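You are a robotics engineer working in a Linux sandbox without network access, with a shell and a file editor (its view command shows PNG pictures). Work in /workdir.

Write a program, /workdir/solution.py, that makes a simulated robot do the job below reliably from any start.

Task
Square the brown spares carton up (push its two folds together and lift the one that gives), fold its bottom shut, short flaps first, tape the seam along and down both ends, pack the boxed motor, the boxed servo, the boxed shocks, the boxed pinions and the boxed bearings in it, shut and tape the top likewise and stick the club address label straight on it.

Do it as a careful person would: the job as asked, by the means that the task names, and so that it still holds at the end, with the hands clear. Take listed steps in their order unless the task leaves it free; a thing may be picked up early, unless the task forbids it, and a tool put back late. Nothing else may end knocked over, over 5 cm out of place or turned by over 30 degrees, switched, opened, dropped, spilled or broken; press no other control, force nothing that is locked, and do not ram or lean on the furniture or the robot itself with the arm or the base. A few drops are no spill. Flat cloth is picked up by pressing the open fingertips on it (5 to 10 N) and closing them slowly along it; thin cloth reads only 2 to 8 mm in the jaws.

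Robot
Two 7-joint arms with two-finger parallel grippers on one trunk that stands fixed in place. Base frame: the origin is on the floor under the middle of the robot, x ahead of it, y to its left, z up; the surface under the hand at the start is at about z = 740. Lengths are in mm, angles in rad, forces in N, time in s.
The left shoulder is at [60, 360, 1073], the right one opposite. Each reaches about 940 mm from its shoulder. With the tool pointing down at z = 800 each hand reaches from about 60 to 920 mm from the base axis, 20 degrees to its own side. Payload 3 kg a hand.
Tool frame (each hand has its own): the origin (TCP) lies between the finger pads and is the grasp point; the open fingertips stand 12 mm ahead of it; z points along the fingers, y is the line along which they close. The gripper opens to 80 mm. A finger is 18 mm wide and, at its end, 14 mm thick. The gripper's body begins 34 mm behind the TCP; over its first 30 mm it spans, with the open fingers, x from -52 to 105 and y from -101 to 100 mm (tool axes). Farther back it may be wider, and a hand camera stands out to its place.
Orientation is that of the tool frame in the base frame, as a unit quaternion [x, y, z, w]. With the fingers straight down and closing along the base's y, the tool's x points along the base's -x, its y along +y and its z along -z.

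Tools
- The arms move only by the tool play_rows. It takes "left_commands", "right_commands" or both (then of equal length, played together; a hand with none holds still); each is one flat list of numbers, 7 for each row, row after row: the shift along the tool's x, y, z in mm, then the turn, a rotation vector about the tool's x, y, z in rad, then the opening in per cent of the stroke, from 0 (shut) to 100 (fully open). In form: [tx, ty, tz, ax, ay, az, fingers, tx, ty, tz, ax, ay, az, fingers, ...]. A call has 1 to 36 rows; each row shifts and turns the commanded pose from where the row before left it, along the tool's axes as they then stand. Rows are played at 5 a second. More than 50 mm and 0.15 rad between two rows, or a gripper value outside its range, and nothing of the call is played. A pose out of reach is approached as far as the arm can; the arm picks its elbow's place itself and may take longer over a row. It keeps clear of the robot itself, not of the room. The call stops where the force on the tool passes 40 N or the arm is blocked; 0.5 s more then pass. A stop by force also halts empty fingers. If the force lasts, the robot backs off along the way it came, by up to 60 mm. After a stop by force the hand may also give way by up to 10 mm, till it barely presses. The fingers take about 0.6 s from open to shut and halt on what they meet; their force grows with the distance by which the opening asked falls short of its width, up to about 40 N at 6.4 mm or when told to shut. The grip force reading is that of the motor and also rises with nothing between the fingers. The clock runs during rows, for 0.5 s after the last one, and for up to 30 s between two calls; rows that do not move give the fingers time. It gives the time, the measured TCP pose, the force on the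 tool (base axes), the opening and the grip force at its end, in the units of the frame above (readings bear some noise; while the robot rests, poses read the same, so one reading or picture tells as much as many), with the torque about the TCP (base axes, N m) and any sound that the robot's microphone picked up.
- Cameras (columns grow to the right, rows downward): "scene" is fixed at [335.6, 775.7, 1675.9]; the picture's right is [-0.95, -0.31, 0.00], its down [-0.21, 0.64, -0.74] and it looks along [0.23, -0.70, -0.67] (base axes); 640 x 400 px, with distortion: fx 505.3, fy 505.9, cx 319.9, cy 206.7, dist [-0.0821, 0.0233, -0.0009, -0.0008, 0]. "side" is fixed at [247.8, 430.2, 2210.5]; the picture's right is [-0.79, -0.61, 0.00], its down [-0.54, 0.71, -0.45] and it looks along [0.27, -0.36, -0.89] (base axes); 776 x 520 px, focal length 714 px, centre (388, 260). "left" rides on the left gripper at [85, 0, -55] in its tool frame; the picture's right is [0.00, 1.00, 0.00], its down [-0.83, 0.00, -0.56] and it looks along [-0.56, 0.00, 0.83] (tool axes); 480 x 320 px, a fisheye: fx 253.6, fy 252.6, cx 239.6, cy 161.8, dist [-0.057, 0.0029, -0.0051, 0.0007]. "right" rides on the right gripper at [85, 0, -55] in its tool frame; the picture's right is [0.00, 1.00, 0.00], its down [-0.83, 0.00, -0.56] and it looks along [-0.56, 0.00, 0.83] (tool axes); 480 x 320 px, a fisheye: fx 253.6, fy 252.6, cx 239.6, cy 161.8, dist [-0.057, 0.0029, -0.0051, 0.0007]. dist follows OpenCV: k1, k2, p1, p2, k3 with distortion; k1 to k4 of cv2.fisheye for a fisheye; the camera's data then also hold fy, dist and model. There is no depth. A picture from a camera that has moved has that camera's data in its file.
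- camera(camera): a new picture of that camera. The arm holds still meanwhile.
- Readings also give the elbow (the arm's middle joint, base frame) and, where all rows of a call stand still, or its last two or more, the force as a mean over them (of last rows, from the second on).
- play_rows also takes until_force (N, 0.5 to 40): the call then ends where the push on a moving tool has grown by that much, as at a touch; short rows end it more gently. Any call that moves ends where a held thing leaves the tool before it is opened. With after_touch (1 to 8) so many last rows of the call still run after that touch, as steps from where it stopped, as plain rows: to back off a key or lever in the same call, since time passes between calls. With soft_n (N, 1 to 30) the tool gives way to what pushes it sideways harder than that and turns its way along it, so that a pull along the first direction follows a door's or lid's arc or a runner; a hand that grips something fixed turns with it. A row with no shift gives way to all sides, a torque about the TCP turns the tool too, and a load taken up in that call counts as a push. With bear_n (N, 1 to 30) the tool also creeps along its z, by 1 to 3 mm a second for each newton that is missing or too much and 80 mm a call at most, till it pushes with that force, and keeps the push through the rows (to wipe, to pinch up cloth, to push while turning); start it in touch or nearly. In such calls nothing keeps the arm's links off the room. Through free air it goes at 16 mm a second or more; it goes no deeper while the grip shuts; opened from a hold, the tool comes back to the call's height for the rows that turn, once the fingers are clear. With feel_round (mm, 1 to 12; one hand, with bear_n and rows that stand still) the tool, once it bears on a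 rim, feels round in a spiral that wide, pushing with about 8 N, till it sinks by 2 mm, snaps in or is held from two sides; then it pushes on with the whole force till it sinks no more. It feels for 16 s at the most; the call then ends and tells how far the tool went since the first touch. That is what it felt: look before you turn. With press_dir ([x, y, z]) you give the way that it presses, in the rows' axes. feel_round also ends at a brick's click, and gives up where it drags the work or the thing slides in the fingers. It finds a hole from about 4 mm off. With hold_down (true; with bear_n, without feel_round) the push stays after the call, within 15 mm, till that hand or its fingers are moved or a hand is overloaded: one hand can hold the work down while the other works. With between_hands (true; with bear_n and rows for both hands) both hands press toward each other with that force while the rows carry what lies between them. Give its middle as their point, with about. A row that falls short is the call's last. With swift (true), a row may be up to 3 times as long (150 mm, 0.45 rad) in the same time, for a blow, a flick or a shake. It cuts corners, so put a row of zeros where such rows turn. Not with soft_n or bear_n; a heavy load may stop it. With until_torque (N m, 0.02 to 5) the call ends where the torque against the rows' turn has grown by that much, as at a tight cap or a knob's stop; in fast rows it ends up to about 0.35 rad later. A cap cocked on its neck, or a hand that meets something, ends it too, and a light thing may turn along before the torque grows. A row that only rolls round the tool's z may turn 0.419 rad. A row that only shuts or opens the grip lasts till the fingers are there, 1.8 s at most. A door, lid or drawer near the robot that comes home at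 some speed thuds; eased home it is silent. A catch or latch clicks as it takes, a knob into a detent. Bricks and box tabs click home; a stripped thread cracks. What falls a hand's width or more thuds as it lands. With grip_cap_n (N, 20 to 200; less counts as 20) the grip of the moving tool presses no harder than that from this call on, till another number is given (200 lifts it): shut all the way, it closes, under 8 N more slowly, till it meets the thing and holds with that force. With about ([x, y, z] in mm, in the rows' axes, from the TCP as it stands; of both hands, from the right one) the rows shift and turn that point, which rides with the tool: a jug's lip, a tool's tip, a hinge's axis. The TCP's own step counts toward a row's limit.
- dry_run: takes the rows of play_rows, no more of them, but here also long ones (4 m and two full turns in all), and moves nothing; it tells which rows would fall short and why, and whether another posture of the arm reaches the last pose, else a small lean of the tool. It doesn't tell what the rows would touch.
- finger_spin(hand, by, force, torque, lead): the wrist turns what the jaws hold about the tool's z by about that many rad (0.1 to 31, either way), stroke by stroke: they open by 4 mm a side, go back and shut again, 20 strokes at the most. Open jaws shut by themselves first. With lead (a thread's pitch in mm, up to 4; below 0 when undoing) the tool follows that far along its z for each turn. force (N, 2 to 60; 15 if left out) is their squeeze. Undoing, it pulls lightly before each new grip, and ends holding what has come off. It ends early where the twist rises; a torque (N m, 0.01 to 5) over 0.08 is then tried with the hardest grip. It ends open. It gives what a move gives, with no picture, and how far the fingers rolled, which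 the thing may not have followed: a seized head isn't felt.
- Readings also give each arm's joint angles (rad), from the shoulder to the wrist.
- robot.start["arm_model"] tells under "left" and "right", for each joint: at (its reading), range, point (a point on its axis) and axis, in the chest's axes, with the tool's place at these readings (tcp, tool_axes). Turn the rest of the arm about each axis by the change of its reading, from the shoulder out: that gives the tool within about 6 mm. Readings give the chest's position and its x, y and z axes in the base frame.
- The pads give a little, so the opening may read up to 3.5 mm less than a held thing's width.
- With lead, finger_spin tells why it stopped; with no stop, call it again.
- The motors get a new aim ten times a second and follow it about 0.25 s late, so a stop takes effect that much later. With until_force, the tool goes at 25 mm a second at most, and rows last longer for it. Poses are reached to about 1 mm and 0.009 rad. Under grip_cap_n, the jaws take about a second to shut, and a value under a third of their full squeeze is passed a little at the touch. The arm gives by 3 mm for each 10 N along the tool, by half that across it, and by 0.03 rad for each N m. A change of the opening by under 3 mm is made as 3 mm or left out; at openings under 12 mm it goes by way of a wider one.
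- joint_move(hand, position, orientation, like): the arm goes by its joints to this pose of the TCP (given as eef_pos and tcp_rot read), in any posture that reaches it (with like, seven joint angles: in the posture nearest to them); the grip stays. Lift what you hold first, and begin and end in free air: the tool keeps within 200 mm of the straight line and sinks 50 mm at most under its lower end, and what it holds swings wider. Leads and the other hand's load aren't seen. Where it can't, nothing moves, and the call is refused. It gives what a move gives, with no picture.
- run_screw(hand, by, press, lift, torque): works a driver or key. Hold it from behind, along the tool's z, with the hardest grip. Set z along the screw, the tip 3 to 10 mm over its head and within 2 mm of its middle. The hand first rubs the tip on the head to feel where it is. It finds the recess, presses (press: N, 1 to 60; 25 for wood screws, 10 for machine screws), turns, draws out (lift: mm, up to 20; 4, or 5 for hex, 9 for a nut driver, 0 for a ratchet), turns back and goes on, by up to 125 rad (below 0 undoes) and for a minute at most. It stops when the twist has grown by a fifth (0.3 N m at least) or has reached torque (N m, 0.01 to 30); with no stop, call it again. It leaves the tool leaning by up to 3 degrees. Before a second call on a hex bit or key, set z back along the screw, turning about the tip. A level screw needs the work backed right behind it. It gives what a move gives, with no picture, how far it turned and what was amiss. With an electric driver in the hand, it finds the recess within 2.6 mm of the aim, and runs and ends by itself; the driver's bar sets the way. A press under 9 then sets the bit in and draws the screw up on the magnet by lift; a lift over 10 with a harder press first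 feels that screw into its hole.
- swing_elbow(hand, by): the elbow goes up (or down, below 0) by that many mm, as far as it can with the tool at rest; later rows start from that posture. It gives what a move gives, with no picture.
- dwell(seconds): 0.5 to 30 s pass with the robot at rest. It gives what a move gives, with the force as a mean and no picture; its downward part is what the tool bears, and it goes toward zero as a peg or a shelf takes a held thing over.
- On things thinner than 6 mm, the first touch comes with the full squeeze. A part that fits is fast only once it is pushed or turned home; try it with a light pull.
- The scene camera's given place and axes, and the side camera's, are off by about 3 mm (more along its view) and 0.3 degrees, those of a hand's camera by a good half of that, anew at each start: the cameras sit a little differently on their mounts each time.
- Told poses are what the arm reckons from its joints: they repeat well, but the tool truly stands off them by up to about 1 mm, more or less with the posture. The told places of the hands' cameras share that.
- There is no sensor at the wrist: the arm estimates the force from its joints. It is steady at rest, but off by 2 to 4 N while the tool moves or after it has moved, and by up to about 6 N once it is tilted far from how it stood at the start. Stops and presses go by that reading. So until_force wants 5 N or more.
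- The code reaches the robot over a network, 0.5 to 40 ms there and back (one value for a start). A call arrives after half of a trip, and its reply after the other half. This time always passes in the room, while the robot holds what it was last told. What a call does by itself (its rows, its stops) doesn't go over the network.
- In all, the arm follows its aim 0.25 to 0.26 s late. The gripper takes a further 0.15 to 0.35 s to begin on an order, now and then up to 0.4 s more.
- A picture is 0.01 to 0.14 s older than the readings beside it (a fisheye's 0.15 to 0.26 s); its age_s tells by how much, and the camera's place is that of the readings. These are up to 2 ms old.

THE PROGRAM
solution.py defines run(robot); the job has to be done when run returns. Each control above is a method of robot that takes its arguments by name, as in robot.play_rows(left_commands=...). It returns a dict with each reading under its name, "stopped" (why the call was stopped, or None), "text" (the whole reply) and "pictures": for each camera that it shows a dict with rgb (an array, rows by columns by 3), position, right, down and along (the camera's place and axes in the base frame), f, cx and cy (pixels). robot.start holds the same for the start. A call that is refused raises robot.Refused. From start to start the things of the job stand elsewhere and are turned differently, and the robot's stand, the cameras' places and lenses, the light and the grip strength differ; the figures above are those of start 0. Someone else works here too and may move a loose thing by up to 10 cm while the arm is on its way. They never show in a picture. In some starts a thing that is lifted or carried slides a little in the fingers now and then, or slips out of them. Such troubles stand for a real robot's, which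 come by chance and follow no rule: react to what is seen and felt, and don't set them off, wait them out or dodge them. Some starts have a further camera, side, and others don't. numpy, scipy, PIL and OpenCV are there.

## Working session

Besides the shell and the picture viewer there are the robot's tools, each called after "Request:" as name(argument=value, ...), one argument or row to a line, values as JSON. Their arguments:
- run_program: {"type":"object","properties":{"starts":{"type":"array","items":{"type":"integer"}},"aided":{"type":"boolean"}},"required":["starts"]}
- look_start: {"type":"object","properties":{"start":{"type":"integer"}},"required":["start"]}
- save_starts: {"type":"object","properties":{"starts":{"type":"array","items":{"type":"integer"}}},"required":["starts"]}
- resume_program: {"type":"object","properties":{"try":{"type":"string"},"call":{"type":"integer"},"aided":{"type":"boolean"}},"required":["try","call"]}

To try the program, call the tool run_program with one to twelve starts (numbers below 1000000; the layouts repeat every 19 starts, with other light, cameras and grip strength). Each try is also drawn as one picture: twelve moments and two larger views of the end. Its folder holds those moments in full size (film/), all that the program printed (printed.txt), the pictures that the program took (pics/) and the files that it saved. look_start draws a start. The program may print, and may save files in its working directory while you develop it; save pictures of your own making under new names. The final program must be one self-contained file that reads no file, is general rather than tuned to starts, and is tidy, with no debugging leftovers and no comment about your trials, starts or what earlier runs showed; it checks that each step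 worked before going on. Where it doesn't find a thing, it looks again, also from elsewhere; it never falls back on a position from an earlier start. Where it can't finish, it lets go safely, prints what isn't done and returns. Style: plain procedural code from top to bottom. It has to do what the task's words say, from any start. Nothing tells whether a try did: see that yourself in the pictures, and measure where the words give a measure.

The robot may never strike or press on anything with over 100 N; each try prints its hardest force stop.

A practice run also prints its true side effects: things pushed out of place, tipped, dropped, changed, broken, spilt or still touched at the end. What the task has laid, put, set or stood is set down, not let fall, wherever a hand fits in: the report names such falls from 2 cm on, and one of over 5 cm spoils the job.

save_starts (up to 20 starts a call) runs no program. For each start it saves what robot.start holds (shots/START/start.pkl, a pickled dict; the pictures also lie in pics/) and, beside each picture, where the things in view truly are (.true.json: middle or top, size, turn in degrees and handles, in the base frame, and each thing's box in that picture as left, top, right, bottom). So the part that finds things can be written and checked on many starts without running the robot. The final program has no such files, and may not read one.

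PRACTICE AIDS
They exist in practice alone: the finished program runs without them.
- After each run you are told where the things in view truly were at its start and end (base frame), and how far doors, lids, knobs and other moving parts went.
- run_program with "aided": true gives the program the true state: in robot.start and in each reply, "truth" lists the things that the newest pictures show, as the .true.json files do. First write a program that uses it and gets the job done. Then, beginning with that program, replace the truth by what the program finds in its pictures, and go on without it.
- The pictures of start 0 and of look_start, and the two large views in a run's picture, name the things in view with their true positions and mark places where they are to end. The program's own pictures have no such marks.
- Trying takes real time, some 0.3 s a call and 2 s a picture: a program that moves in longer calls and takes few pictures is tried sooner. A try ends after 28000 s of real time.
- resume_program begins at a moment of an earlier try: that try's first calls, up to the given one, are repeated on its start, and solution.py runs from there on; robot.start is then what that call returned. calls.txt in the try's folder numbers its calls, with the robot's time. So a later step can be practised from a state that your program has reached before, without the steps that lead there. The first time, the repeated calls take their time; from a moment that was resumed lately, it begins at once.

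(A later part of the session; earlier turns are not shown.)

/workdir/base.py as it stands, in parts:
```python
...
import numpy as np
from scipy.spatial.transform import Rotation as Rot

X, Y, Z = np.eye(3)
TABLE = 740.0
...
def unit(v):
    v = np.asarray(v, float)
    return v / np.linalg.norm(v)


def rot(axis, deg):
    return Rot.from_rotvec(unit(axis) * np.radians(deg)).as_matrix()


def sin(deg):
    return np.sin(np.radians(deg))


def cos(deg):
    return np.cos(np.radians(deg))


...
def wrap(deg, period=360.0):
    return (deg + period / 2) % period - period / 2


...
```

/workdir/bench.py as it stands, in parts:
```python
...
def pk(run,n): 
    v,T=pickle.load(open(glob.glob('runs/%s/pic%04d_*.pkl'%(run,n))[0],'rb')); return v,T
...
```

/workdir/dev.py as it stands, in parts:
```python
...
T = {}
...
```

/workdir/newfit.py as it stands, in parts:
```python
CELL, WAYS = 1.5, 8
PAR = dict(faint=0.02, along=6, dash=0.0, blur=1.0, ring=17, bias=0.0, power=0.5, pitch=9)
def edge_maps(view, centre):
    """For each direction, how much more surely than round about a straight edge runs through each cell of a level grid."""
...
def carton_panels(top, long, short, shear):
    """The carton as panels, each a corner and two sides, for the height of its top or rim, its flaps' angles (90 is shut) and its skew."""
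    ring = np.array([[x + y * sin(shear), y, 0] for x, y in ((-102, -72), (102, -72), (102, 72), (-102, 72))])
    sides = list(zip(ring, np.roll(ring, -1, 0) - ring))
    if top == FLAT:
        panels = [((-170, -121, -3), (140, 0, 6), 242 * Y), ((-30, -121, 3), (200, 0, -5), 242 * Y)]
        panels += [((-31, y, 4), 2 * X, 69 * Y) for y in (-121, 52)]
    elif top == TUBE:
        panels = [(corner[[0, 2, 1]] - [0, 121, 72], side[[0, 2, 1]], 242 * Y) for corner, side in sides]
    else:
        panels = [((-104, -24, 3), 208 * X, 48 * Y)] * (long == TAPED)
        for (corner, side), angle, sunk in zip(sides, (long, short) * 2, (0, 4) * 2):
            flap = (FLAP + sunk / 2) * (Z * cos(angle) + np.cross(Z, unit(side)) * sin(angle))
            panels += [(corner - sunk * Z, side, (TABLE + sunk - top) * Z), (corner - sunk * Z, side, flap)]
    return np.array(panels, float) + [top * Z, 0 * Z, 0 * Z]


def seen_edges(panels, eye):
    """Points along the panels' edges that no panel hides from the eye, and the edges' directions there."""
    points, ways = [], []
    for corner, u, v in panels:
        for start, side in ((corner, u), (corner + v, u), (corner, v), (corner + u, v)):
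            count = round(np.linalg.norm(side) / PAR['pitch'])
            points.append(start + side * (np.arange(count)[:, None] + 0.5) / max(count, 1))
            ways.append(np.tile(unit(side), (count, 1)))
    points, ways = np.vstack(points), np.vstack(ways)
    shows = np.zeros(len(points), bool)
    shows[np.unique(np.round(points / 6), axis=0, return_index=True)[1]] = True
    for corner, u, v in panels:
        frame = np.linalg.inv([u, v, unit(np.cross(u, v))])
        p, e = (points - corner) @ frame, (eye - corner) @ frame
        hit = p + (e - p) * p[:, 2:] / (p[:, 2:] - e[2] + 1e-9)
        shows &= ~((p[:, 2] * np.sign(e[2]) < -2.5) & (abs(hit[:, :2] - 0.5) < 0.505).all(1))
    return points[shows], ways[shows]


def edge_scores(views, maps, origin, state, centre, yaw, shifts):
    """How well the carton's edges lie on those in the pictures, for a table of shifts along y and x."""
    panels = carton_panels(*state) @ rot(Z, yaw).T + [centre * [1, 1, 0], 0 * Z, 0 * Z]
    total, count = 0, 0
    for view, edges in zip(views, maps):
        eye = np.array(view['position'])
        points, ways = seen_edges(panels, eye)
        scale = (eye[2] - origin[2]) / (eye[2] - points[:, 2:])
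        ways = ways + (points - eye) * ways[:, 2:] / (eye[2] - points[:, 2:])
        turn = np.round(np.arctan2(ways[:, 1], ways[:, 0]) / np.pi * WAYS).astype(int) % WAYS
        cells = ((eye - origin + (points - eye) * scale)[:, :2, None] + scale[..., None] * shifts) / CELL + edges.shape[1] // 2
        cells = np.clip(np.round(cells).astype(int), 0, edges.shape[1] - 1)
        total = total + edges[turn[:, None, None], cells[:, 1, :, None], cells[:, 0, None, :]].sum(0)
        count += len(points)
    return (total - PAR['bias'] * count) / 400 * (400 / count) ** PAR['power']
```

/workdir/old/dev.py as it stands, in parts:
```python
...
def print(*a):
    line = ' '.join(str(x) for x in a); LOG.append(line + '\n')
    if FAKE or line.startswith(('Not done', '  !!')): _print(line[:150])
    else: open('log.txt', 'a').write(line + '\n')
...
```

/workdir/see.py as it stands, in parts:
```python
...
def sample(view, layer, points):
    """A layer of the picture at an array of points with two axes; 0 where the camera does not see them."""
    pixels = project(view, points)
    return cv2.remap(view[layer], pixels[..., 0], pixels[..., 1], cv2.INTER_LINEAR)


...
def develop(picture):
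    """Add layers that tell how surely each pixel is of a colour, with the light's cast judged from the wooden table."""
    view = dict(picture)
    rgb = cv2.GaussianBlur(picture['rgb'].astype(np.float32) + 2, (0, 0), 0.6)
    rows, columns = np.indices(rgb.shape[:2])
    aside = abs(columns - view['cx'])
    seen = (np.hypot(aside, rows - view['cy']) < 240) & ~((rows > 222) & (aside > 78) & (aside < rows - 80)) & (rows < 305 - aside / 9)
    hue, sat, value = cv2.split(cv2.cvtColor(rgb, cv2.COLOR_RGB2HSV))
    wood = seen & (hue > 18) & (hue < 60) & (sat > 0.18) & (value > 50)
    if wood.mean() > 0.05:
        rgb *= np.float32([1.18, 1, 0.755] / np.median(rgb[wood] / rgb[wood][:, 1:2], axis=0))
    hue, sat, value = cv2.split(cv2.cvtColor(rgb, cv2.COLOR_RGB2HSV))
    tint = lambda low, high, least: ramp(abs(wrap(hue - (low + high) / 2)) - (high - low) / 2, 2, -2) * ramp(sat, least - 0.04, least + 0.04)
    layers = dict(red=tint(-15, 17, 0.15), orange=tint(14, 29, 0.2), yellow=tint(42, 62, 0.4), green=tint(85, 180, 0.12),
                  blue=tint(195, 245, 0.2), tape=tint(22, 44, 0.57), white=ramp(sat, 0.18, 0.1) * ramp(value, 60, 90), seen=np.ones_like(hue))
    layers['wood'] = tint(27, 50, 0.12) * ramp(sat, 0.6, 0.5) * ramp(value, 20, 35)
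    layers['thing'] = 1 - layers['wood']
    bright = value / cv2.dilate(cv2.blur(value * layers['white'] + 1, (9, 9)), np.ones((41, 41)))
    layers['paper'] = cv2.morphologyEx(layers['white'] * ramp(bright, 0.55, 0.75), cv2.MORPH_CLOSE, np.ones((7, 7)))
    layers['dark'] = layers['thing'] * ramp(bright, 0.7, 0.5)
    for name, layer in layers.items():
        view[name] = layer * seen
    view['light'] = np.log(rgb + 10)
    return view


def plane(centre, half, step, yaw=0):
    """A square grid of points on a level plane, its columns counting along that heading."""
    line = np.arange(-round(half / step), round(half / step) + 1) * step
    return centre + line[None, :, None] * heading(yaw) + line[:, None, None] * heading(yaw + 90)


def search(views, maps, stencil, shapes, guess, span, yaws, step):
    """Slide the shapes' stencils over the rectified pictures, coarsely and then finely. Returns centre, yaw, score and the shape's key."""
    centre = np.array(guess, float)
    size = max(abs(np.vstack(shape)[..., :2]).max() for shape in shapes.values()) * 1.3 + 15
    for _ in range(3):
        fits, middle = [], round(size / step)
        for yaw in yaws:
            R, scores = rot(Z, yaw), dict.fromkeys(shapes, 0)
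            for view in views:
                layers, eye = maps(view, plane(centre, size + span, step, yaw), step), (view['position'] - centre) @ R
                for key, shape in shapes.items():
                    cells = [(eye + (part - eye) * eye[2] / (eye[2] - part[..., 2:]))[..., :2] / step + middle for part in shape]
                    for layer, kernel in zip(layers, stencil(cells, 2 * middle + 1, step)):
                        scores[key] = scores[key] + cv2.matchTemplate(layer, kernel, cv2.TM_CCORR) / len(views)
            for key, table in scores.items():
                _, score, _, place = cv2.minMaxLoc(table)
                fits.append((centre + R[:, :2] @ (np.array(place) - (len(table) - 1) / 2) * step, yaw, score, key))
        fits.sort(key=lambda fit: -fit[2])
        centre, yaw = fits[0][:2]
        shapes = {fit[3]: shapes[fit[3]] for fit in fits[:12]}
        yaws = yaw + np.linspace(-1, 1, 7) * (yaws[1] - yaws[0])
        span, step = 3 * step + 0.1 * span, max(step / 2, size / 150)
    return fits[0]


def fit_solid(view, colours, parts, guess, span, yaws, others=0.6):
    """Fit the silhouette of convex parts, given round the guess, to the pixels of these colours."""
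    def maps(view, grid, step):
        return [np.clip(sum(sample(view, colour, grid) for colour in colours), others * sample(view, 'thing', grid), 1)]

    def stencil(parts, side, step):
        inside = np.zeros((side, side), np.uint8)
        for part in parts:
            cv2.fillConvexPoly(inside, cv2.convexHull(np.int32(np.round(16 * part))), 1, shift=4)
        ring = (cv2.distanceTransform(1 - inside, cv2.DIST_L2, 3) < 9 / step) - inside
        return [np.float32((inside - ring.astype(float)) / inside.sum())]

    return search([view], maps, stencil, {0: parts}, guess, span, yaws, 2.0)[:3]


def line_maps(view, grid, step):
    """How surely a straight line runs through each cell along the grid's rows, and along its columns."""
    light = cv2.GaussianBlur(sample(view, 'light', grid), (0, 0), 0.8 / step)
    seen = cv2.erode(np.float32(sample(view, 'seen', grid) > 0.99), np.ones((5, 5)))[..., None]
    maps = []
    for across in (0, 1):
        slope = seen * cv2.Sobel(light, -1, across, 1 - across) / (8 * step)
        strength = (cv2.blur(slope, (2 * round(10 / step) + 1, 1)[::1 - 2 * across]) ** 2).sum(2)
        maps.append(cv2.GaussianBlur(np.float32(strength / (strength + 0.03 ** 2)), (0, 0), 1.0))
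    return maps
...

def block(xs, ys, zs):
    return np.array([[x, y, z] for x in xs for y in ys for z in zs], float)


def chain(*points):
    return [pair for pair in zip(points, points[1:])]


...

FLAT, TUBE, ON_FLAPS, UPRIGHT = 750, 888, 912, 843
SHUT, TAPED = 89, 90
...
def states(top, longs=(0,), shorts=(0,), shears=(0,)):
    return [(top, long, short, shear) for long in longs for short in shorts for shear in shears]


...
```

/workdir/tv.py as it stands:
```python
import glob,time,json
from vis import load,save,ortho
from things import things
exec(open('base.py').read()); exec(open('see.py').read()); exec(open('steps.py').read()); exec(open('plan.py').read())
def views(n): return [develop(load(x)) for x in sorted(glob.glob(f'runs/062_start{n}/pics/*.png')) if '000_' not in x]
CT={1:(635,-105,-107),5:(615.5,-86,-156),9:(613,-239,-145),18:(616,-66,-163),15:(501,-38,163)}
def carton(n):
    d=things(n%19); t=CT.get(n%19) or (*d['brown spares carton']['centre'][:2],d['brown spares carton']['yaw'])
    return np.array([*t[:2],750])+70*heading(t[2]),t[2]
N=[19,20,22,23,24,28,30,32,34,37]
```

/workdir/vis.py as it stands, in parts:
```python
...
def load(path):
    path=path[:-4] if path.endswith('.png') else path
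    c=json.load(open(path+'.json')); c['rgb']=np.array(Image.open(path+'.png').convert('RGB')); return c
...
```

```bash
cd /workdir && cat >> newfit.py <<'F'

PAR.update(faint=0.025, along=5)
def fit_carton(views, candidates, near, span, yaws):
    """The middle of the carton's top, its yaw, the score and its state, starting from the likeliest of these states."""
    origin = np.array([*near[:2], np.mean([state[0] for state in candidates])])
    maps = [edge_maps(view, origin) for view in views]

    def best(states, yaws, centre, span, step):
        shifts, fits = np.arange(-span, span + step / 2, step), []
        for state in states:
            for yaw in yaws:
                _, score, _, (i, j) = cv2.minMaxLoc(edge_scores(views, maps, origin, state, centre, yaw, shifts))
                fits.append((np.array([centre[0] + shifts[i], centre[1] + shifts[j], state[0]]), yaw, score, state))
        return max(fits, key=lambda fit: fit[2])

    top, yaw, score, state = best(candidates, yaws, origin, span, 3)
    for k, values in ((1, [*range(-90, 70, 5), SHUT, TAPED]), (2, range(-62, 94, 5)), (3, range(-12, 13, 2))) * 2:
        top, yaw, score, state = best([state], yaw + np.arange(-3, 3.1, 0.5), top, 5, 0.5)
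        if state[0] in (ON_FLAPS, UPRIGHT):
            top, yaw, score, state = best([(*state[:k], value, *state[k + 1:]) for value in values], [yaw], top, 4, 1)
    return top, yaw, score, state
F
cat > t4.py <<'F'
exec(open('bench.py').read()); exec(open('newfit.py').read())
PAR.update(eval(sys.argv[1]))
C=sorted([c for c in pickle.load(open('cases.pkl','rb')) if c[0] in sys.argv[2:]],key=lambda c:c[:2])
for run,n,c,near,span,yaws,t in C:
    P=[pk(run,k) for k in (n-1,n)]; V=[develop(p[0]) for p in P]; T=P[1][1]; t0=time.time()
    if len(c)==4 and c[0][1]==-74 and n%3: continue
    top,yaw,score,state=fit_carton(V,c[::2] if len(c)>8 else c,near,span,yaws)
    side='bottom' if t[0][2]==912 else 'top'; now=lambda w: round(T.get('brown spares carton '+w,{'now':999})['now'])
    print(run[-2:],n,np.int32(np.round(top-t[0])),round(wrap(yaw-t[1],180),1),round(score,2),state,'|',*[now('%s %s flap'%(w,side)) for w in ('front','back','left','right')],90-now('right wall'),'%.1fs'%(time.time()-t0))
F
export OMP_NUM_THREADS=1 OPENBLAS_NUM_THREADS=1; (python3 t4.py "{}" 070_start38 070_start41 > o1.txt 2>&1 &) ; python3 t4.py "{}" 068_start8 070_start39 > o2.txt 2>&1; sleep 5; cat o1.txt o2.txt
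```

```text
38 86 [3 2 0] -0.8 0.22 (750, 0, 0, 0) | 0 0 0 999 88 0.3s
38 97 [-26  28   0] 6.0 0.19 (750, 0, 0, 0) | 0 0 0 0 88 0.3s
38 115 [-38  26   0] 8.2 0.22 (888, 0, 0, 0) | 0 0 0 0 0 0.3s
38 129 [1 3 0] -1.2 0.27 (912, 0, -2, 0) | 0 0 0 0 1 1.4s
38 148 [1 2 0] 0.5 0.24 (912, 0, -2, 8) | 0 0 0 0 9 1.5s
38 160 [0 1 0] 0.5 0.24 (912, 0, -2, 10) | 0 0 0 0 10 1.5s
38 171 [0 1 0] -0.2 0.28 (912, -50, 3, 6) | -48 -48 0 0 6 1.9s
38 183 [1 1 0] 0.0 0.26 (912, -50, -2, 6) | -48 -48 0 0 6 1.7s
38 195 [11  1  0] 0.5 0.14 (912, 15, 3, -2) | 4 14 -1 -2 7 1.5s
41 85 [  24  -66 -138] -0.9 0.18 (750, 0, 0, 0) | 0 0 0 999 -909 0.3s
41 96 [-75   4   0] 0.0 0.17 (750, 0, 0, 0) | 0 0 0 999 88 0.3s
41 114 [-1 -4  0] 0.2 0.2 (888, 0, 0, 0) | 0 0 0 0 0 0.4s
41 128 [ 1 -1  0] 1.0 0.26 (912, 0, 3, 0) | 0 0 0 0 0 1.5s
41 139 [-1 -2  0] 0.0 0.25 (912, 0, 3, 8) | 0 0 0 0 9 1.4s
41 151 [0 1 0] 1.0 0.27 (912, -50, 13, 8) | -48 -48 0 0 6 1.7s
41 165 [ 1 -1  0] 1.0 0.35 (912, -50, 88, 0) | -48 -48 88 87 0 1.8s
41 177 [2 0 0] -0.2 0.32 (912, 50, 93, 2) | 49 50 88 88 0 1.4s
41 232 [2 1 0] 0.0 0.37 (912, 90, 93, 0) | 90 90 90 90 2 1.3s
41 246 [ 0 -1  0] 0.7 0.29 (843, 0, 3, -2) | 1 1 0 0 2 0.9s
41 258 [1 0 0] 0.0 0.29 (843, -70, 3, 0) | -72 -73 0 0 2 1.2s
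41 272 [ 2 -1  0] 0.8 0.36 (843, -70, 18, 0) | -72 -72 -49 -50 2 1.2s
41 312 [2 0 0] 0.8 0.34 (843, -70, 18, 0) | -72 -72 -49 -50 2 1.1s
41 393 [1 0 0] 0.8 0.34 (843, -70, 18, 0) | -72 -72 -49 -50 2 1.1s
41 407 [1 0 0] -0.3 0.32 (843, -70, 83, -2) | -72 -72 86 88 2 1.6s
41 420 [1 0 0] 1.3 0.31 (843, 40, 88, 0) | 38 40 88 88 2 1.4s
41 477 [1 0 0] 1.3 0.33 (843, 90, 93, -2) | 90 90 90 90 2 1.3s
t8 85 [ 1 -2  0] 0.0 0.21 (750, 0, 0, 0) | 0 0 0 0 88 0.3s
t8 103 [ 1 -7  0] -0.2 0.21 (888, 0, 0, 0) | 0 0 0 0 0 0.3s
t8 117 [1 1 0] -0.3 0.25 (912, 0, -2, 0) | 0 0 0 0 0 1.4s
t8 128 [ 2 -2  0] -0.5 0.27 (912, 0, -2, 8) | 0 0 0 0 9 1.5s
t8 139 [1 0 0] 1.0 0.26 (912, -50, -2, 6) | -49 -48 0 0 6 1.9s
t8 153 [2 0 0] 0.8 0.33 (912, -50, 88, 0) | -49 -48 86 89 1 1.7s
t8 165 [2 0 0] -0.2 0.31 (912, 50, 93, 2) | 49 49 88 89 2 1.4s
t8 215 [3 0 0] -0.3 0.33 (912, 90, 93, 0) | 90 90 90 90 2 1.3s
t8 229 [1 0 0] 0.0 0.28 (843, 0, -2, -2) | 1 1 0 0 2 1.0s
t8 241 [2 0 0] 0.0 0.29 (843, -75, 3, 0) | -73 -72 0 0 2 1.4s
t8 255 [ 3 -1  0] 0.2 0.35 (843, -75, 18, 0) | -72 -71 -50 -48 2 1.4s
t8 315 [3 0 0] -0.5 0.34 (843, -70, 18, -2) | -72 -71 -50 -48 2 1.2s
t8 369 [3 0 0] -0.7 0.29 (843, -70, 83, 0) | -72 -71 90 85 2 1.6s
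t8 382 [1 0 0] 0.3 0.27 (843, 40, 93, 0) | 41 33 90 87 1 1.4s
t8 439 [3 0 0] -0.2 0.23 (843, 89, 93, -2) | 90 90 90 90 2 1.1s
t8 488 [2 0 0] 0.5 0.27 (843, 90, 93, 0) | 90 90 90 90 1 1.2s
39 85 [2 1 0] -1.1 0.14 (750, 0, 0, 0) | 0 0 0 0 88 0.3s
39 96 [2 1 0] -0.0 0.18 (750, 0, 0, 0) | 0 0 0 0 88 0.3s
39 114 [ 2 -2  0] -0.2 0.17 (888, 0, 0, 0) | 0 0 0 0 0 0.4s
39 128 [0 0 0] -0.7 0.25 (912, 0, -2, 2) | 0 0 0 0 0 1.4s
39 139 [ 0 -1  0] -1.0 0.27 (912, 0, 3, 6) | 0 0 0 0 8 1.4s
39 158 [ 1 -1  0] 0.0 0.26 (912, 0, 3, 8) | 0 0 0 0 9 1.4s
39 169 [ 0 -1  0] 0.0 0.28 (912, 0, 3, 8) | 0 0 0 0 9 1.4s
39 181 [1 1 0] 1.0 0.23 (912, -50, 13, 8) | -48 -48 0 0 5 1.7s
39 195 [1 0 0] -0.3 0.29 (912, -50, 88, 0) | -48 -48 86 88 0 1.6s
39 207 [-1  1  0] -0.5 0.3 (912, 50, 93, 0) | 47 48 88 88 2 1.4s
39 262 [1 1 0] 0.0 0.32 (912, 90, 93, 0) | 90 90 90 90 2 1.4s
39 276 [1 0 0] -1.1 0.25 (843, 0, 3, -2) | 1 1 0 0 2 1.0s
39 288 [3 0 0] -0.6 0.26 (843, -75, 18, 0) | -73 -71 0 0 2 1.3s
39 302 [1 1 0] 0.6 0.29 (843, -75, 18, 0) | -72 -71 -49 -48 2 1.2s
39 342 [2 0 0] 1.1 0.3 (843, -75, 18, 0) | -72 -71 -49 -48 2 1.1s
39 402 [2 0 0] 1.1 0.29 (843, -75, 18, 0) | -72 -71 -49 -48 2 1.1s
39 416 [1 1 0] -0.8 0.3 (843, -75, 88, 0) | -72 -71 88 87 2 1.6s
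39 429 [1 0 0] -0.6 0.25 (843, 40, 93, 0) | 39 36 88 87 2 1.3s
39 483 [0 1 0] 0.2 0.25 (843, 90, 93, -2) | 90 90 90 90 2 1.3s
39 518 [1 1 0] -0.8 0.24 (843, 90, 93, -2) | 90 90 90 90 2 0.8s
```

```bash
cd /workdir && cat > t5.py <<'F'
exec(open('bench.py').read()); exec(open('newfit.py').read())
sets=[(n,views(n)[:4],carton(n)) for n in N]
for n in (38,39,41,43,47,53):
    sets.append((n,[develop(pk('070_start%d'%n,k)[0]) for k in (4,5,8,9)],carton(n)))
base=dict(PAR)
for ch in eval(sys.argv[1]):
  PAR.update(base); PAR.update(ch); out=[]
  for n,V,t in sets:
    V=[V[i] for i in PAR.get('use',(0,1,2,3))]; t0=time.time()
    o=np.array([600,-150,750.]); maps=[edge_maps(v,o) for v in V]; sh=np.arange(-200,201,4.0); P=o[:2]+sh[None,:,None]*X[:2]+sh[:,None,None]*Y[:2]; d=np.linalg.norm(P-t[0][:2],axis=-1)
    good=flip=bad=-1
    for yaw in np.arange(-180,180,3.):
        tb=edge_scores(V,maps,o,(750,0,0,0),o,yaw,sh); e=abs(wrap(yaw-t[1]))
        if e<5: good=max(good,tb[d<12].max())
        elif e>175: flip=max(flip,tb[d<12].max())
        bad=max(bad,tb[(d>15)|(8<e<172)].max())
    out.append((good,flip,bad))
  out=np.array(out); print(ch,'good',np.sort(out[:,0])[:3].round(3),'flip',np.sort(out[:,1]/out[:,0])[-3:].round(2),'bad',np.sort(out[:,2]/out[:,0])[-3:].round(2),out[:,2].max().round(3),'%.1fs'%(time.time()-t0),flush=True)
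F
export OMP_NUM_THREADS=1 OPENBLAS_NUM_THREADS=1; (python3 t5.py "[{},dict(use=(1,3)),dict(use=(0,3))]" > o1.txt 2>&1 &) ; python3 t4.py "dict(power=0)" 070_start39 | cut -c1-80 > o2.txt 2>&1;  python3 t3.py "[dict(power=0),dict(power=0.25)]" >> o2.txt 2>&1; sleep 45; cat o1.txt o2.txt
```

```text
{} good [0.137 0.139 0.148] flip [0.68 0.69 0.74] bad [0.86 0.87 0.87] 0.186 2.9s
{'use': (1, 3)} good [0.115 0.127 0.134] flip [0.67 0.69 0.73] bad [0.99 1.01 1.04] 0.173 1.3s
{'use': (0, 3)} good [0.096 0.098 0.107] flip [0.7  0.71 0.73] bad [0.89 0.91 0.93] 0.144 1.3s
39 85 [2 1 0] -1.1 0.13 (750, 0, 0, 0) | 0 0 0 0 88 0.3s
39 96 [2 1 0] -0.0 0.17 (750, 0, 0, 0) | 0 0 0 0 88 0.3s
39 114 [ 2 -2  0] -0.2 0.15 (888, 0, 0, 0) | 0 0 0 0 0 0.4s
39 128 [0 0 0] -0.7 0.34 (912, 0, -2, 2) | 0 0 0 0 0 1.4s
39 139 [ 0 -1  0] -1.0 0.35 (912, 0, 3, 6) | 0 0 0 0 8 1.4s
39 158 [ 1 -1  0] 0.0 0.34 (912, 0, 3, 8) | 0 0 0 0 9 1.5s
39 169 [ 0 -1  0] 0.0 0.37 (912, 0, 3, 8) | 0 0 0 0 9 1.4s
39 181 [1 1 0] 1.0 0.3 (912, -50, 13, 8) | -48 -48 0 0 5 1.8s
39 195 [1 0 0] -0.3 0.32 (912, -50, 88, 0) | -48 -48 86 88 0 1.6s
39 207 [-1  1  0] -0.5 0.33 (912, 50, 93, 0) | 47 48 88 88 2 1.4s
39 262 [1 1 0] 0.0 0.34 (912, 90, 93, 0) | 90 90 90 90 2 1.4s
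39 276 [1 0 0] -1.1 0.31 (843, 0, 3, -2) | 1 1 0 0 2 0.9s
39 288 [3 0 0] -0.6 0.32 (843, -75, 18, 0) | -73 -71 0 0 2 1.3s
39 302 [1 1 0] 0.6 0.34 (843, -75, 18, 0) | -72 -71 -49 -48 2 1.3s
39 342 [2 0 0] 1.1 0.35 (843, -75, 18, 0) | -72 -71 -49 -48 2 1.1s
39 402 [2 0 0] 1.1 0.35 (843, -75, 18, 0) | -72 -71 -49 -48 2 1.1s
39 416 [1 1 0] -0.8 0.31 (843, -75, 88, 0) | -72 -71 88 87 2 1.5s
39 429 [1 0 0] -0.6 0.26 (843, 40, 93, 0) | 39 36 88 87 2 1.3s
39 483 [1 1 0] 0.2 0.26 (843, 90, 18, -4) | 90 90 90 90 2 1.2s
39 518 [1 1 0] -0.8 0.26 (843, 90, 18, -4) | 90 90 90 90 2 0.8s
{'power': 0} ratio worst [0.98 0.78 0.76 0.74 0.74 0.73] mean 0.630 good min 0.14 bad max 0.25 [('41', 96), ('38', 183), ('39', 158), ('39', 483)] 13s
{'power': 0.25} ratio worst [1.   0.84 0.76 0.74 0.74 0.74] mean 0.629 good min 0.15 bad max 0.24 [('41', 96), ('38', 183), ('39', 158), ('39', 483)] 13s
```

```bash
cd /workdir && python3 - <<'F'
s=open('newfit.py').read()
s=s.replace("""        panels = [((-170, -121, -3), (140, 0, 6), 242 * Y), ((-30, -121, 3), (200, 0, -5), 242 * Y)]
        panels += [((-31, y, 4), 2 * X, 69 * Y) for y in (-121, 52)]
""","""        panels = [((x, y, -2), (run, 0, 5), wide * Y) for x, run in ((-170, 137), (170, -197)) for y, wide in ((-121, 70), (51, 70))]
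        panels += [((-170, -51, -2), 340 * X, 102 * Y)]
""")
s=s.replace("""    shows = np.zeros(len(points), bool)
    shows[np.unique(np.round(points / 6), axis=0, return_index=True)[1]] = True
""","""    shows = np.ones(len(points), bool)
""")
s=s.replace("""        cells = ((eye - origin + (points - eye) * scale)[:, :2, None] + scale[..., None] * shifts) / CELL + edges.shape[1] // 2
""","""        places = (eye - origin + (points - eye) * scale)[:, :2]
        crowd = (np.clip(1 - cdist(places, places) / PAR['crowd'], 0, 1) * (turn == turn[:, None])).sum(1)
        cells = (places[..., None] + scale[..., None] * shifts) / CELL + edges.shape[1] // 2
""")
s=s.replace("total = total + edges[turn[:, None, None], cells[:, 1, :, None], cells[:, 0, None, :]].sum(0)","total = total + np.tensordot(np.float32(1 / crowd), edges[turn[:, None, None], cells[:, 1, :, None], cells[:, 0, None, :]], 1)")
s=s.replace("PAR.update(faint=0.025, along=5)","PAR.update(faint=0.025, along=5, power=0, crowd=12)\nfrom scipy.spatial.distance import cdist")
s=s.replace("if state[0] in (ON_FLAPS, UPRIGHT):","if state[0] in (ON_FLAPS, UPRIGHT) or (state[0], k) == (TUBE, 3):")
open('newfit.py','w').write(s)
F
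export OMP_NUM_THREADS=1 OPENBLAS_NUM_THREADS=1; (python3 t5.py "[{},dict(faint=0.012),dict(faint=0.05)]" > o1.txt 2>&1 &) ; python3 t4.py "{}" 070_start39 070_start53 | cut -c1-80 > o2.txt 2>&1;  python3 t3.py "[{}]" >> o2.txt 2>&1; sleep 75; cat o1.txt o2.txt
```

```text
{} good [0.123 0.127 0.131] flip [0.82 0.82 0.85] bad [0.81 0.81 0.84] 0.151 4.8s
39 85 [2 1 0] -1.1 0.1 (750, 0, 0, 0) | 0 0 0 0 88 0.5s
39 96 [2 2 0] -0.0 0.11 (750, 0, 0, 0) | 0 0 0 0 88 0.4s
39 114 [ 2 -1  0] -0.2 0.1 (888, 0, 0, 2) | 0 0 0 0 0 0.5s
39 128 [1 0 0] -0.2 0.16 (912, 0, -2, 0) | 0 0 0 0 0 2.1s
39 139 [ 0 -1  0] -0.5 0.16 (912, 0, 3, 6) | 0 0 0 0 8 2.0s
39 158 [ 1 -1  0] 0.0 0.15 (912, 0, 3, 8) | 0 0 0 0 9 1.9s
39 169 [ 0 -1  0] 0.0 0.16 (912, 0, 3, 8) | 0 0 0 0 9 1.9s
39 181 [1 1 0] 1.0 0.18 (912, -50, -2, 8) | -48 -48 0 0 5 2.3s
39 195 [1 0 0] 0.2 0.21 (912, -50, 88, 0) | -48 -48 86 88 0 2.1s
39 207 [-1  1  0] 0.0 0.16 (912, 50, 28, 0) | 47 48 88 88 2 1.8s
39 262 [0 1 0] 0.0 0.17 (912, 90, -7, 2) | 90 90 90 90 2 1.8s
39 276 [1 0 0] -1.1 0.17 (843, 0, 3, -2) | 1 1 0 0 2 1.2s
39 288 [4 1 0] -0.6 0.21 (843, -75, -2, 0) | -73 -71 0 0 2 1.6s
39 302 [3 1 0] 0.6 0.23 (843, -75, -42, 0) | -72 -71 -49 -48 2 1.6s
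39 342 [3 0 0] 1.1 0.23 (843, -75, -42, 0) | -72 -71 -49 -48 2 1.4s
39 402 [3 0 0] 1.1 0.23 (843, -75, -42, 0) | -72 -71 -49 -48 2 1.5s
39 416 [2 1 0] -0.3 0.19 (843, -75, 93, 0) | -72 -71 88 87 2 1.9s
39 429 [2 0 0] -0.1 0.15 (843, 35, 93, 0) | 39 36 88 87 2 1.6s
39 483 [1 1 0] 0.2 0.14 (843, 90, 18, -2) | 90 90 90 90 2 1.6s
39 518 [2 1 0] -0.3 0.14 (843, 90, -32, 0) | 90 90 90 90 2 1.0s
53 105 [ -64   23 -138] 0.6 0.11 (750, 0, 0, 0) | 0 0 0 999 -909 0.4s
53 160 [1 2 0] 0.3 0.17 (912, 0, -2, 0) | 0 0 0 0 1 2.0s
53 171 [2 2 0] 0.5 0.17 (912, 0, -2, 8) | 0 0 0 0 8 2.0s
53 182 [2 1 0] 0.0 0.22 (912, -45, 3, 6) | -48 -47 0 0 5 2.4s
53 196 [2 2 0] 1.2 0.22 (912, -45, 93, 0) | -48 -47 86 87 1 2.2s
53 208 [1 3 0] 0.3 0.15 (912, 50, 83, 0) | 49 46 88 88 1 1.8s
53 263 [1 2 0] -0.5 0.22 (912, 90, -17, 0) | 90 90 90 90 1 1.7s
53 277 [3 3 0] -0.3 0.17 (843, 0, 3, 0) | 1 1 0 0 1 1.2s
53 289 [3 2 0] -0.7 0.24 (843, -70, 3, 0) | -73 -72 0 0 1 1.7s
53 303 [3 2 0] -0.3 0.27 (843, -70, -42, 0) | -72 -72 -48 -48 1 1.7s
53 363 [3 3 0] -0.5 0.26 (843, -70, -42, 0) | -72 -72 -48 -48 1 1.6s
53 417 [2 2 0] 0.0 0.21 (843, -70, 83, -4) | -72 -72 88 85 1 2.0s
53 430 [2 2 0] -0.3 0.15 (843, 40, 78, 0) | 39 34 88 86 1 1.8s
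53 484 [2 2 0] -0.3 0.19 (843, 90, -22, 0) | 90 90 90 90 1 1.7s
53 531 [2 2 0] -0.6 0.17 (843, 90, -37, 0) | 90 90 90 90 1 1.0s
{} ratio worst [0.86 0.8  0.8  0.79 0.79 0.78] mean 0.671 good min 0.09 bad max 0.16 [('41', 96), ('41', 246), ('41', 232), ('38', 183)] 16s
```

```bash
cd /workdir && cat o1.txt; python3 - <<'F'
s=open('see.py').read()
a=s.index("def search("); b=s.index("def block(")
s=s[:a]+'''def fit_solid(view, colours, parts, guess, span, yaws, others=0.6):
    """Fit the silhouette of convex parts to the pixels of these colours, coarsely and then finely. Returns centre, yaw and score."""
    centre, step = np.array(guess, float), 2.0
    size = abs(np.vstack(parts)[:, :2]).max() * 1.3 + 15
    for _ in range(3):
        fits, middle = [], round(size / step)
        for yaw in yaws:
            R, grid = rot(Z, yaw), plane(centre, size + span, step, yaw)
            eye, inside = (view['position'] - centre) @ R, np.zeros((2 * middle + 1,) * 2, np.uint8)
            for part in parts:
                cells = (eye + (part - eye) * eye[2] / (eye[2] - part[:, 2:]))[:, :2] / step + middle
                cv2.fillConvexPoly(inside, cv2.convexHull(np.int32(np.round(16 * cells))), 1, shift=4)
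            ring = (cv2.distanceTransform(1 - inside, cv2.DIST_L2, 3) < 9 / step) - inside
            layer = np.clip(sum(sample(view, colour, grid) for colour in colours), others * sample(view, 'thing', grid), 1)
            table = cv2.matchTemplate(layer, np.float32((inside - ring.astype(float)) / inside.sum()), cv2.TM_CCORR)
            _, score, _, place = cv2.minMaxLoc(table)
            fits.append((centre + R[:, :2] @ (np.array(place) - (len(table) - 1) / 2) * step, yaw, score))
        centre, yaw, score = max(fits, key=lambda fit: fit[2])
        yaws = yaw + np.linspace(-1, 1, 7) * (yaws[1] - yaws[0])
        span, step = 3 * step + 0.1 * span, max(step / 2, size / 150)
    return centre, yaw, score


'''+s[b:]
a=s.index("def chain("); b=s.index("BOXES = ")
s=s[:a]+s[b:]
a=s.index("FLAT, TUBE, ON_FLAPS")
s=s[:a]+'''# The carton's state is the height of its top or rim, the angles of its long and short upper flaps (90 is shut), and its skew.

FLAT, TUBE, ON_FLAPS, UPRIGHT = 750, 888, 912, 843
SHUT, TAPED = 89, 90
FLAP = 70
CELL, WAYS = 1.5, 8


def states(top, longs=(0,), shorts=(0,), skews=(0,)):
    return [(top, long, short, skew) for long in longs for short in shorts for skew in skews]


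def carton_panels(top, long, short, skew):
    """The carton as flat panels, each a corner and two sides."""
    ring = np.array([[x + y * sin(skew), y, 0] for x, y in ((-102, -72), (102, -72), (102, 72), (-102, 72))])
    sides = list(zip(ring, np.roll(ring, -1, 0) - ring))
    if top == FLAT:
        panels = [((x, y, -2), (run, 0, 5), 70 * Y) for x, run in ((-170, 137), (170, -197)) for y in (-121, 51)]
        panels += [((-170, -51, -2), 340 * X, 102 * Y)]
    elif top == TUBE:
        panels = [(corner[[0, 2, 1]] - [0, 121, 72], side[[0, 2, 1]], 242 * Y) for corner, side in sides]
    else:
        panels = [((-104, -24, 3), 208 * X, 48 * Y)] * (long == TAPED)
        for (corner, side), angle, sunk in zip(sides, (long, short) * 2, (0, 4) * 2):
            flap = (FLAP + sunk / 2) * (Z * cos(angle) + np.cross(Z, unit(side)) * sin(angle))
            panels += [(corner - sunk * Z, side, (TABLE + sunk - top) * Z), (corner - sunk * Z, side, flap)]
    return np.array(panels, float) + [top * Z, 0 * Z, 0 * Z]


def seen_edges(panels, eye):
    """Points along the panels' edges that no panel hides from the eye, and the edges' directions there."""
    edges = [edge for corner, u, v in panels for edge in ((corner, u), (corner + v, u), (corner, v), (corner + u, v))]
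    marks = [(start + side * share, unit(side)) for start, side in edges for share in np.arange(4.5, norm(side), 9) / norm(side)]
    points, ways = np.transpose(marks, (1, 0, 2))
    shows = np.ones(len(points), bool)
    for corner, u, v in panels:
        frame = np.linalg.inv([u, v, unit(np.cross(u, v))])
        p, e = (points - corner) @ frame, (eye - corner) @ frame
        hit = p + (e - p) * p[:, 2:] / (p[:, 2:] - e[2] + 1e-9)
        shows &= ~((p[:, 2] * np.sign(e[2]) < -2.5) & (abs(hit[:, :2] - 0.5) < 0.505).all(1))
    return points[shows], ways[shows]


def edge_maps(view, origin):
    """For each direction, how much more surely than round about a straight edge runs through each cell of a level grid."""
    grid = plane(origin, 390, CELL)
    light = cv2.GaussianBlur(sample(view, 'light', grid), (0, 0), 0.6)
    seen = cv2.erode(np.float32(sample(view, 'seen', grid) > 0.99), np.ones((7, 7)))[..., None]
    dx, dy = [seen * cv2.Sobel(light, -1, order, 1 - order) / (8 * CELL) for order in (1, 0)]
    (v, u), maps = np.mgrid[-5:6, -5:6], []
    for angle in np.arange(WAYS) * 180 / WAYS:
        line = np.float32(np.clip(1 - abs(v * cos(angle) - u * sin(angle)), 0, 1) * (np.hypot(u, v) <= 5))
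        strength = (cv2.filter2D(np.float32(dy * cos(angle) - dx * sin(angle)), -1, line / line.sum()) ** 2).sum(2)
        sure = cv2.GaussianBlur(strength / (strength + 0.025 ** 2), (0, 0), 1.0)
        maps.append(sure - cv2.blur(sure, (17, 17)))
    return np.array(maps)


def edge_scores(view, maps, origin, panels, shifts):
    """How well the panels' edges lie on those of the picture, for a table of shifts along y and x. Edges that coincide count once."""
    eye = np.array(view['position'])
    points, ways = seen_edges(panels, eye)
    scale = (eye[2] - origin[2]) / (eye[2] - points[:, 2:])
    places = (eye - origin + (points - eye) * scale)[:, :2]
    ways = ways + (points - eye) * ways[:, 2:] / (eye[2] - points[:, 2:])
    way = np.round(np.arctan2(ways[:, 1], ways[:, 0]) / np.pi * WAYS).astype(int) % WAYS
    crowd = (np.clip(1 - cdist(places, places) / 12, 0, 1) * (way == way[:, None])).sum(1)
    cells = np.round((places[..., None] + scale[..., None] * shifts) / CELL).astype(int) + maps.shape[1] // 2
    cells = np.clip(cells, 0, maps.shape[1] - 1)
    return np.tensordot(np.float32(1 / crowd), maps[way[:, None, None], cells[:, 1, :, None], cells[:, 0, None, :]], 1)


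def fit_carton(views, candidates, near, span, yaws):
    """The middle of the carton's top, its yaw, the score and its state, refined from the likeliest of these states."""
    origin = np.array([*near[:2], np.mean([state[0] for state in candidates])])
    maps = [edge_maps(view, origin) for view in views]

    def best(options, yaws, centre, span, step):
        shifts, fits = np.arange(-span, span + step / 2, step), []
        for state in options:
            for yaw in yaws:
                panels = carton_panels(*state) @ rot(Z, yaw).T + [centre * [1, 1, 0], 0 * Z, 0 * Z]
                table = np.mean([edge_scores(*pair, origin, panels, shifts) for pair in zip(views, maps)], axis=0)
                _, score, _, (i, j) = cv2.minMaxLoc(table)
                fits.append((np.array([centre[0] + shifts[i], centre[1] + shifts[j], state[0]]), yaw, score, state))
        return max(fits, key=lambda fit: fit[2])

    top, yaw, score, state = best(candidates, yaws, origin, span, 3)
    for k, values in ((1, [*range(-90, 70, 5), SHUT, TAPED]), (2, range(-62, 94, 5)), (3, range(-20, 21, 2))) * 2:
        top, yaw, score, state = best([state], yaw + np.arange(-3, 3.1, 0.5), top, 5, 0.5)
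        if state[0] in (ON_FLAPS, UPRIGHT) or (state[0], k) == (TUBE, 3):
            top, yaw, score, state = best([(*state[:k], value, *state[k + 1:]) for value in values], [yaw], top, 4, 1)
    return top, yaw, score, state
'''
s=s.replace("""    layers['thing'] = 1 - layers['wood']
""","""    layers['thing'] = 1 - layers['wood']
    _, patches, sizes, _ = cv2.connectedComponentsWithStats(np.uint8(seen & (layers['wood'] > 0.5)), connectivity=4)
    layers['table'] = layers['wood'] * np.float32(sizes[patches, 4] > 2000)
""")
open('see.py','w').write(s)
s=open('base.py').read()
s=s.replace("from scipy.spatial.transform","from numpy.linalg import norm\nfrom scipy.spatial.distance import cdist\nfrom scipy.spatial.transform")
open('base.py','w').write(s)
F
sed -i 's/np\.linalg\.norm/norm/g' base.py see.py steps.py plan.py
sed -i "s/; exec(open('newfit.py').read())//; s/^PAR.update.*//" t4.py; OMP_NUM_THREADS=1 python3 t4.py "{}" 070_start43 | cut -c1-80
```

```text
{} good [0.123 0.127 0.131] flip [0.82 0.82 0.85] bad [0.81 0.81 0.84] 0.151 4.8s
{'faint': 0.012} good [0.152 0.163 0.174] flip [0.86 0.87 0.9 ] bad [0.78 0.8  0.83] 0.179 5.6s
43 85 [ -65  -28 -138] -0.5 23.62 (750, 0, 0, 0) | 0 0 0 0 -909 0.7s
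43 107 [  -2  -70 -138] 0.5 28.11 (750, 0, 0, 0) | 0 0 0 0 -909 0.7s
43 125 [0 2 0] 0.0 25.49 (888, 0, 0, -2) | 0 0 0 0 0 0.9s
43 139 [2 2 0] 0.5 33.93 (912, 0, -2, 0) | 0 0 0 0 -1 3.7s
43 150 [0 0 0] 0.0 41.94 (912, 0, -2, 6) | 0 0 0 0 6 3.5s
43 161 [0 0 0] 0.5 44.64 (912, -50, -2, 8) | -48 -49 0 0 6 4.0s
43 175 [1 2 0] -0.7 43.23 (912, -50, 88, 0) | -48 -49 85 85 1 3.8s
43 187 [-1  1  0] 0.0 31.72 (912, 50, 13, 0) | 47 50 87 87 1 3.4s
43 242 [0 1 0] -0.2 35.5 (912, 90, -17, 0) | 90 90 90 90 1 3.0s
43 256 [1 1 0] 0.3 38.37 (843, 0, -2, 0) | 1 1 0 0 0 2.2s
43 268 [1 0 0] -0.4 46.71 (843, -75, -2, 0) | -72 -74 0 0 0 3.0s
43 282 [0 0 0] 0.4 52.01 (843, -75, -42, 0) | -72 -73 -48 -47 0 3.0s
43 375 [1 1 0] 0.8 52.72 (843, -75, -42, 0) | -72 -73 -48 -47 0 2.9s
43 399 [0 1 0] 0.8 52.89 (843, -75, -42, 0) | -72 -73 -48 -47 0 2.9s
```

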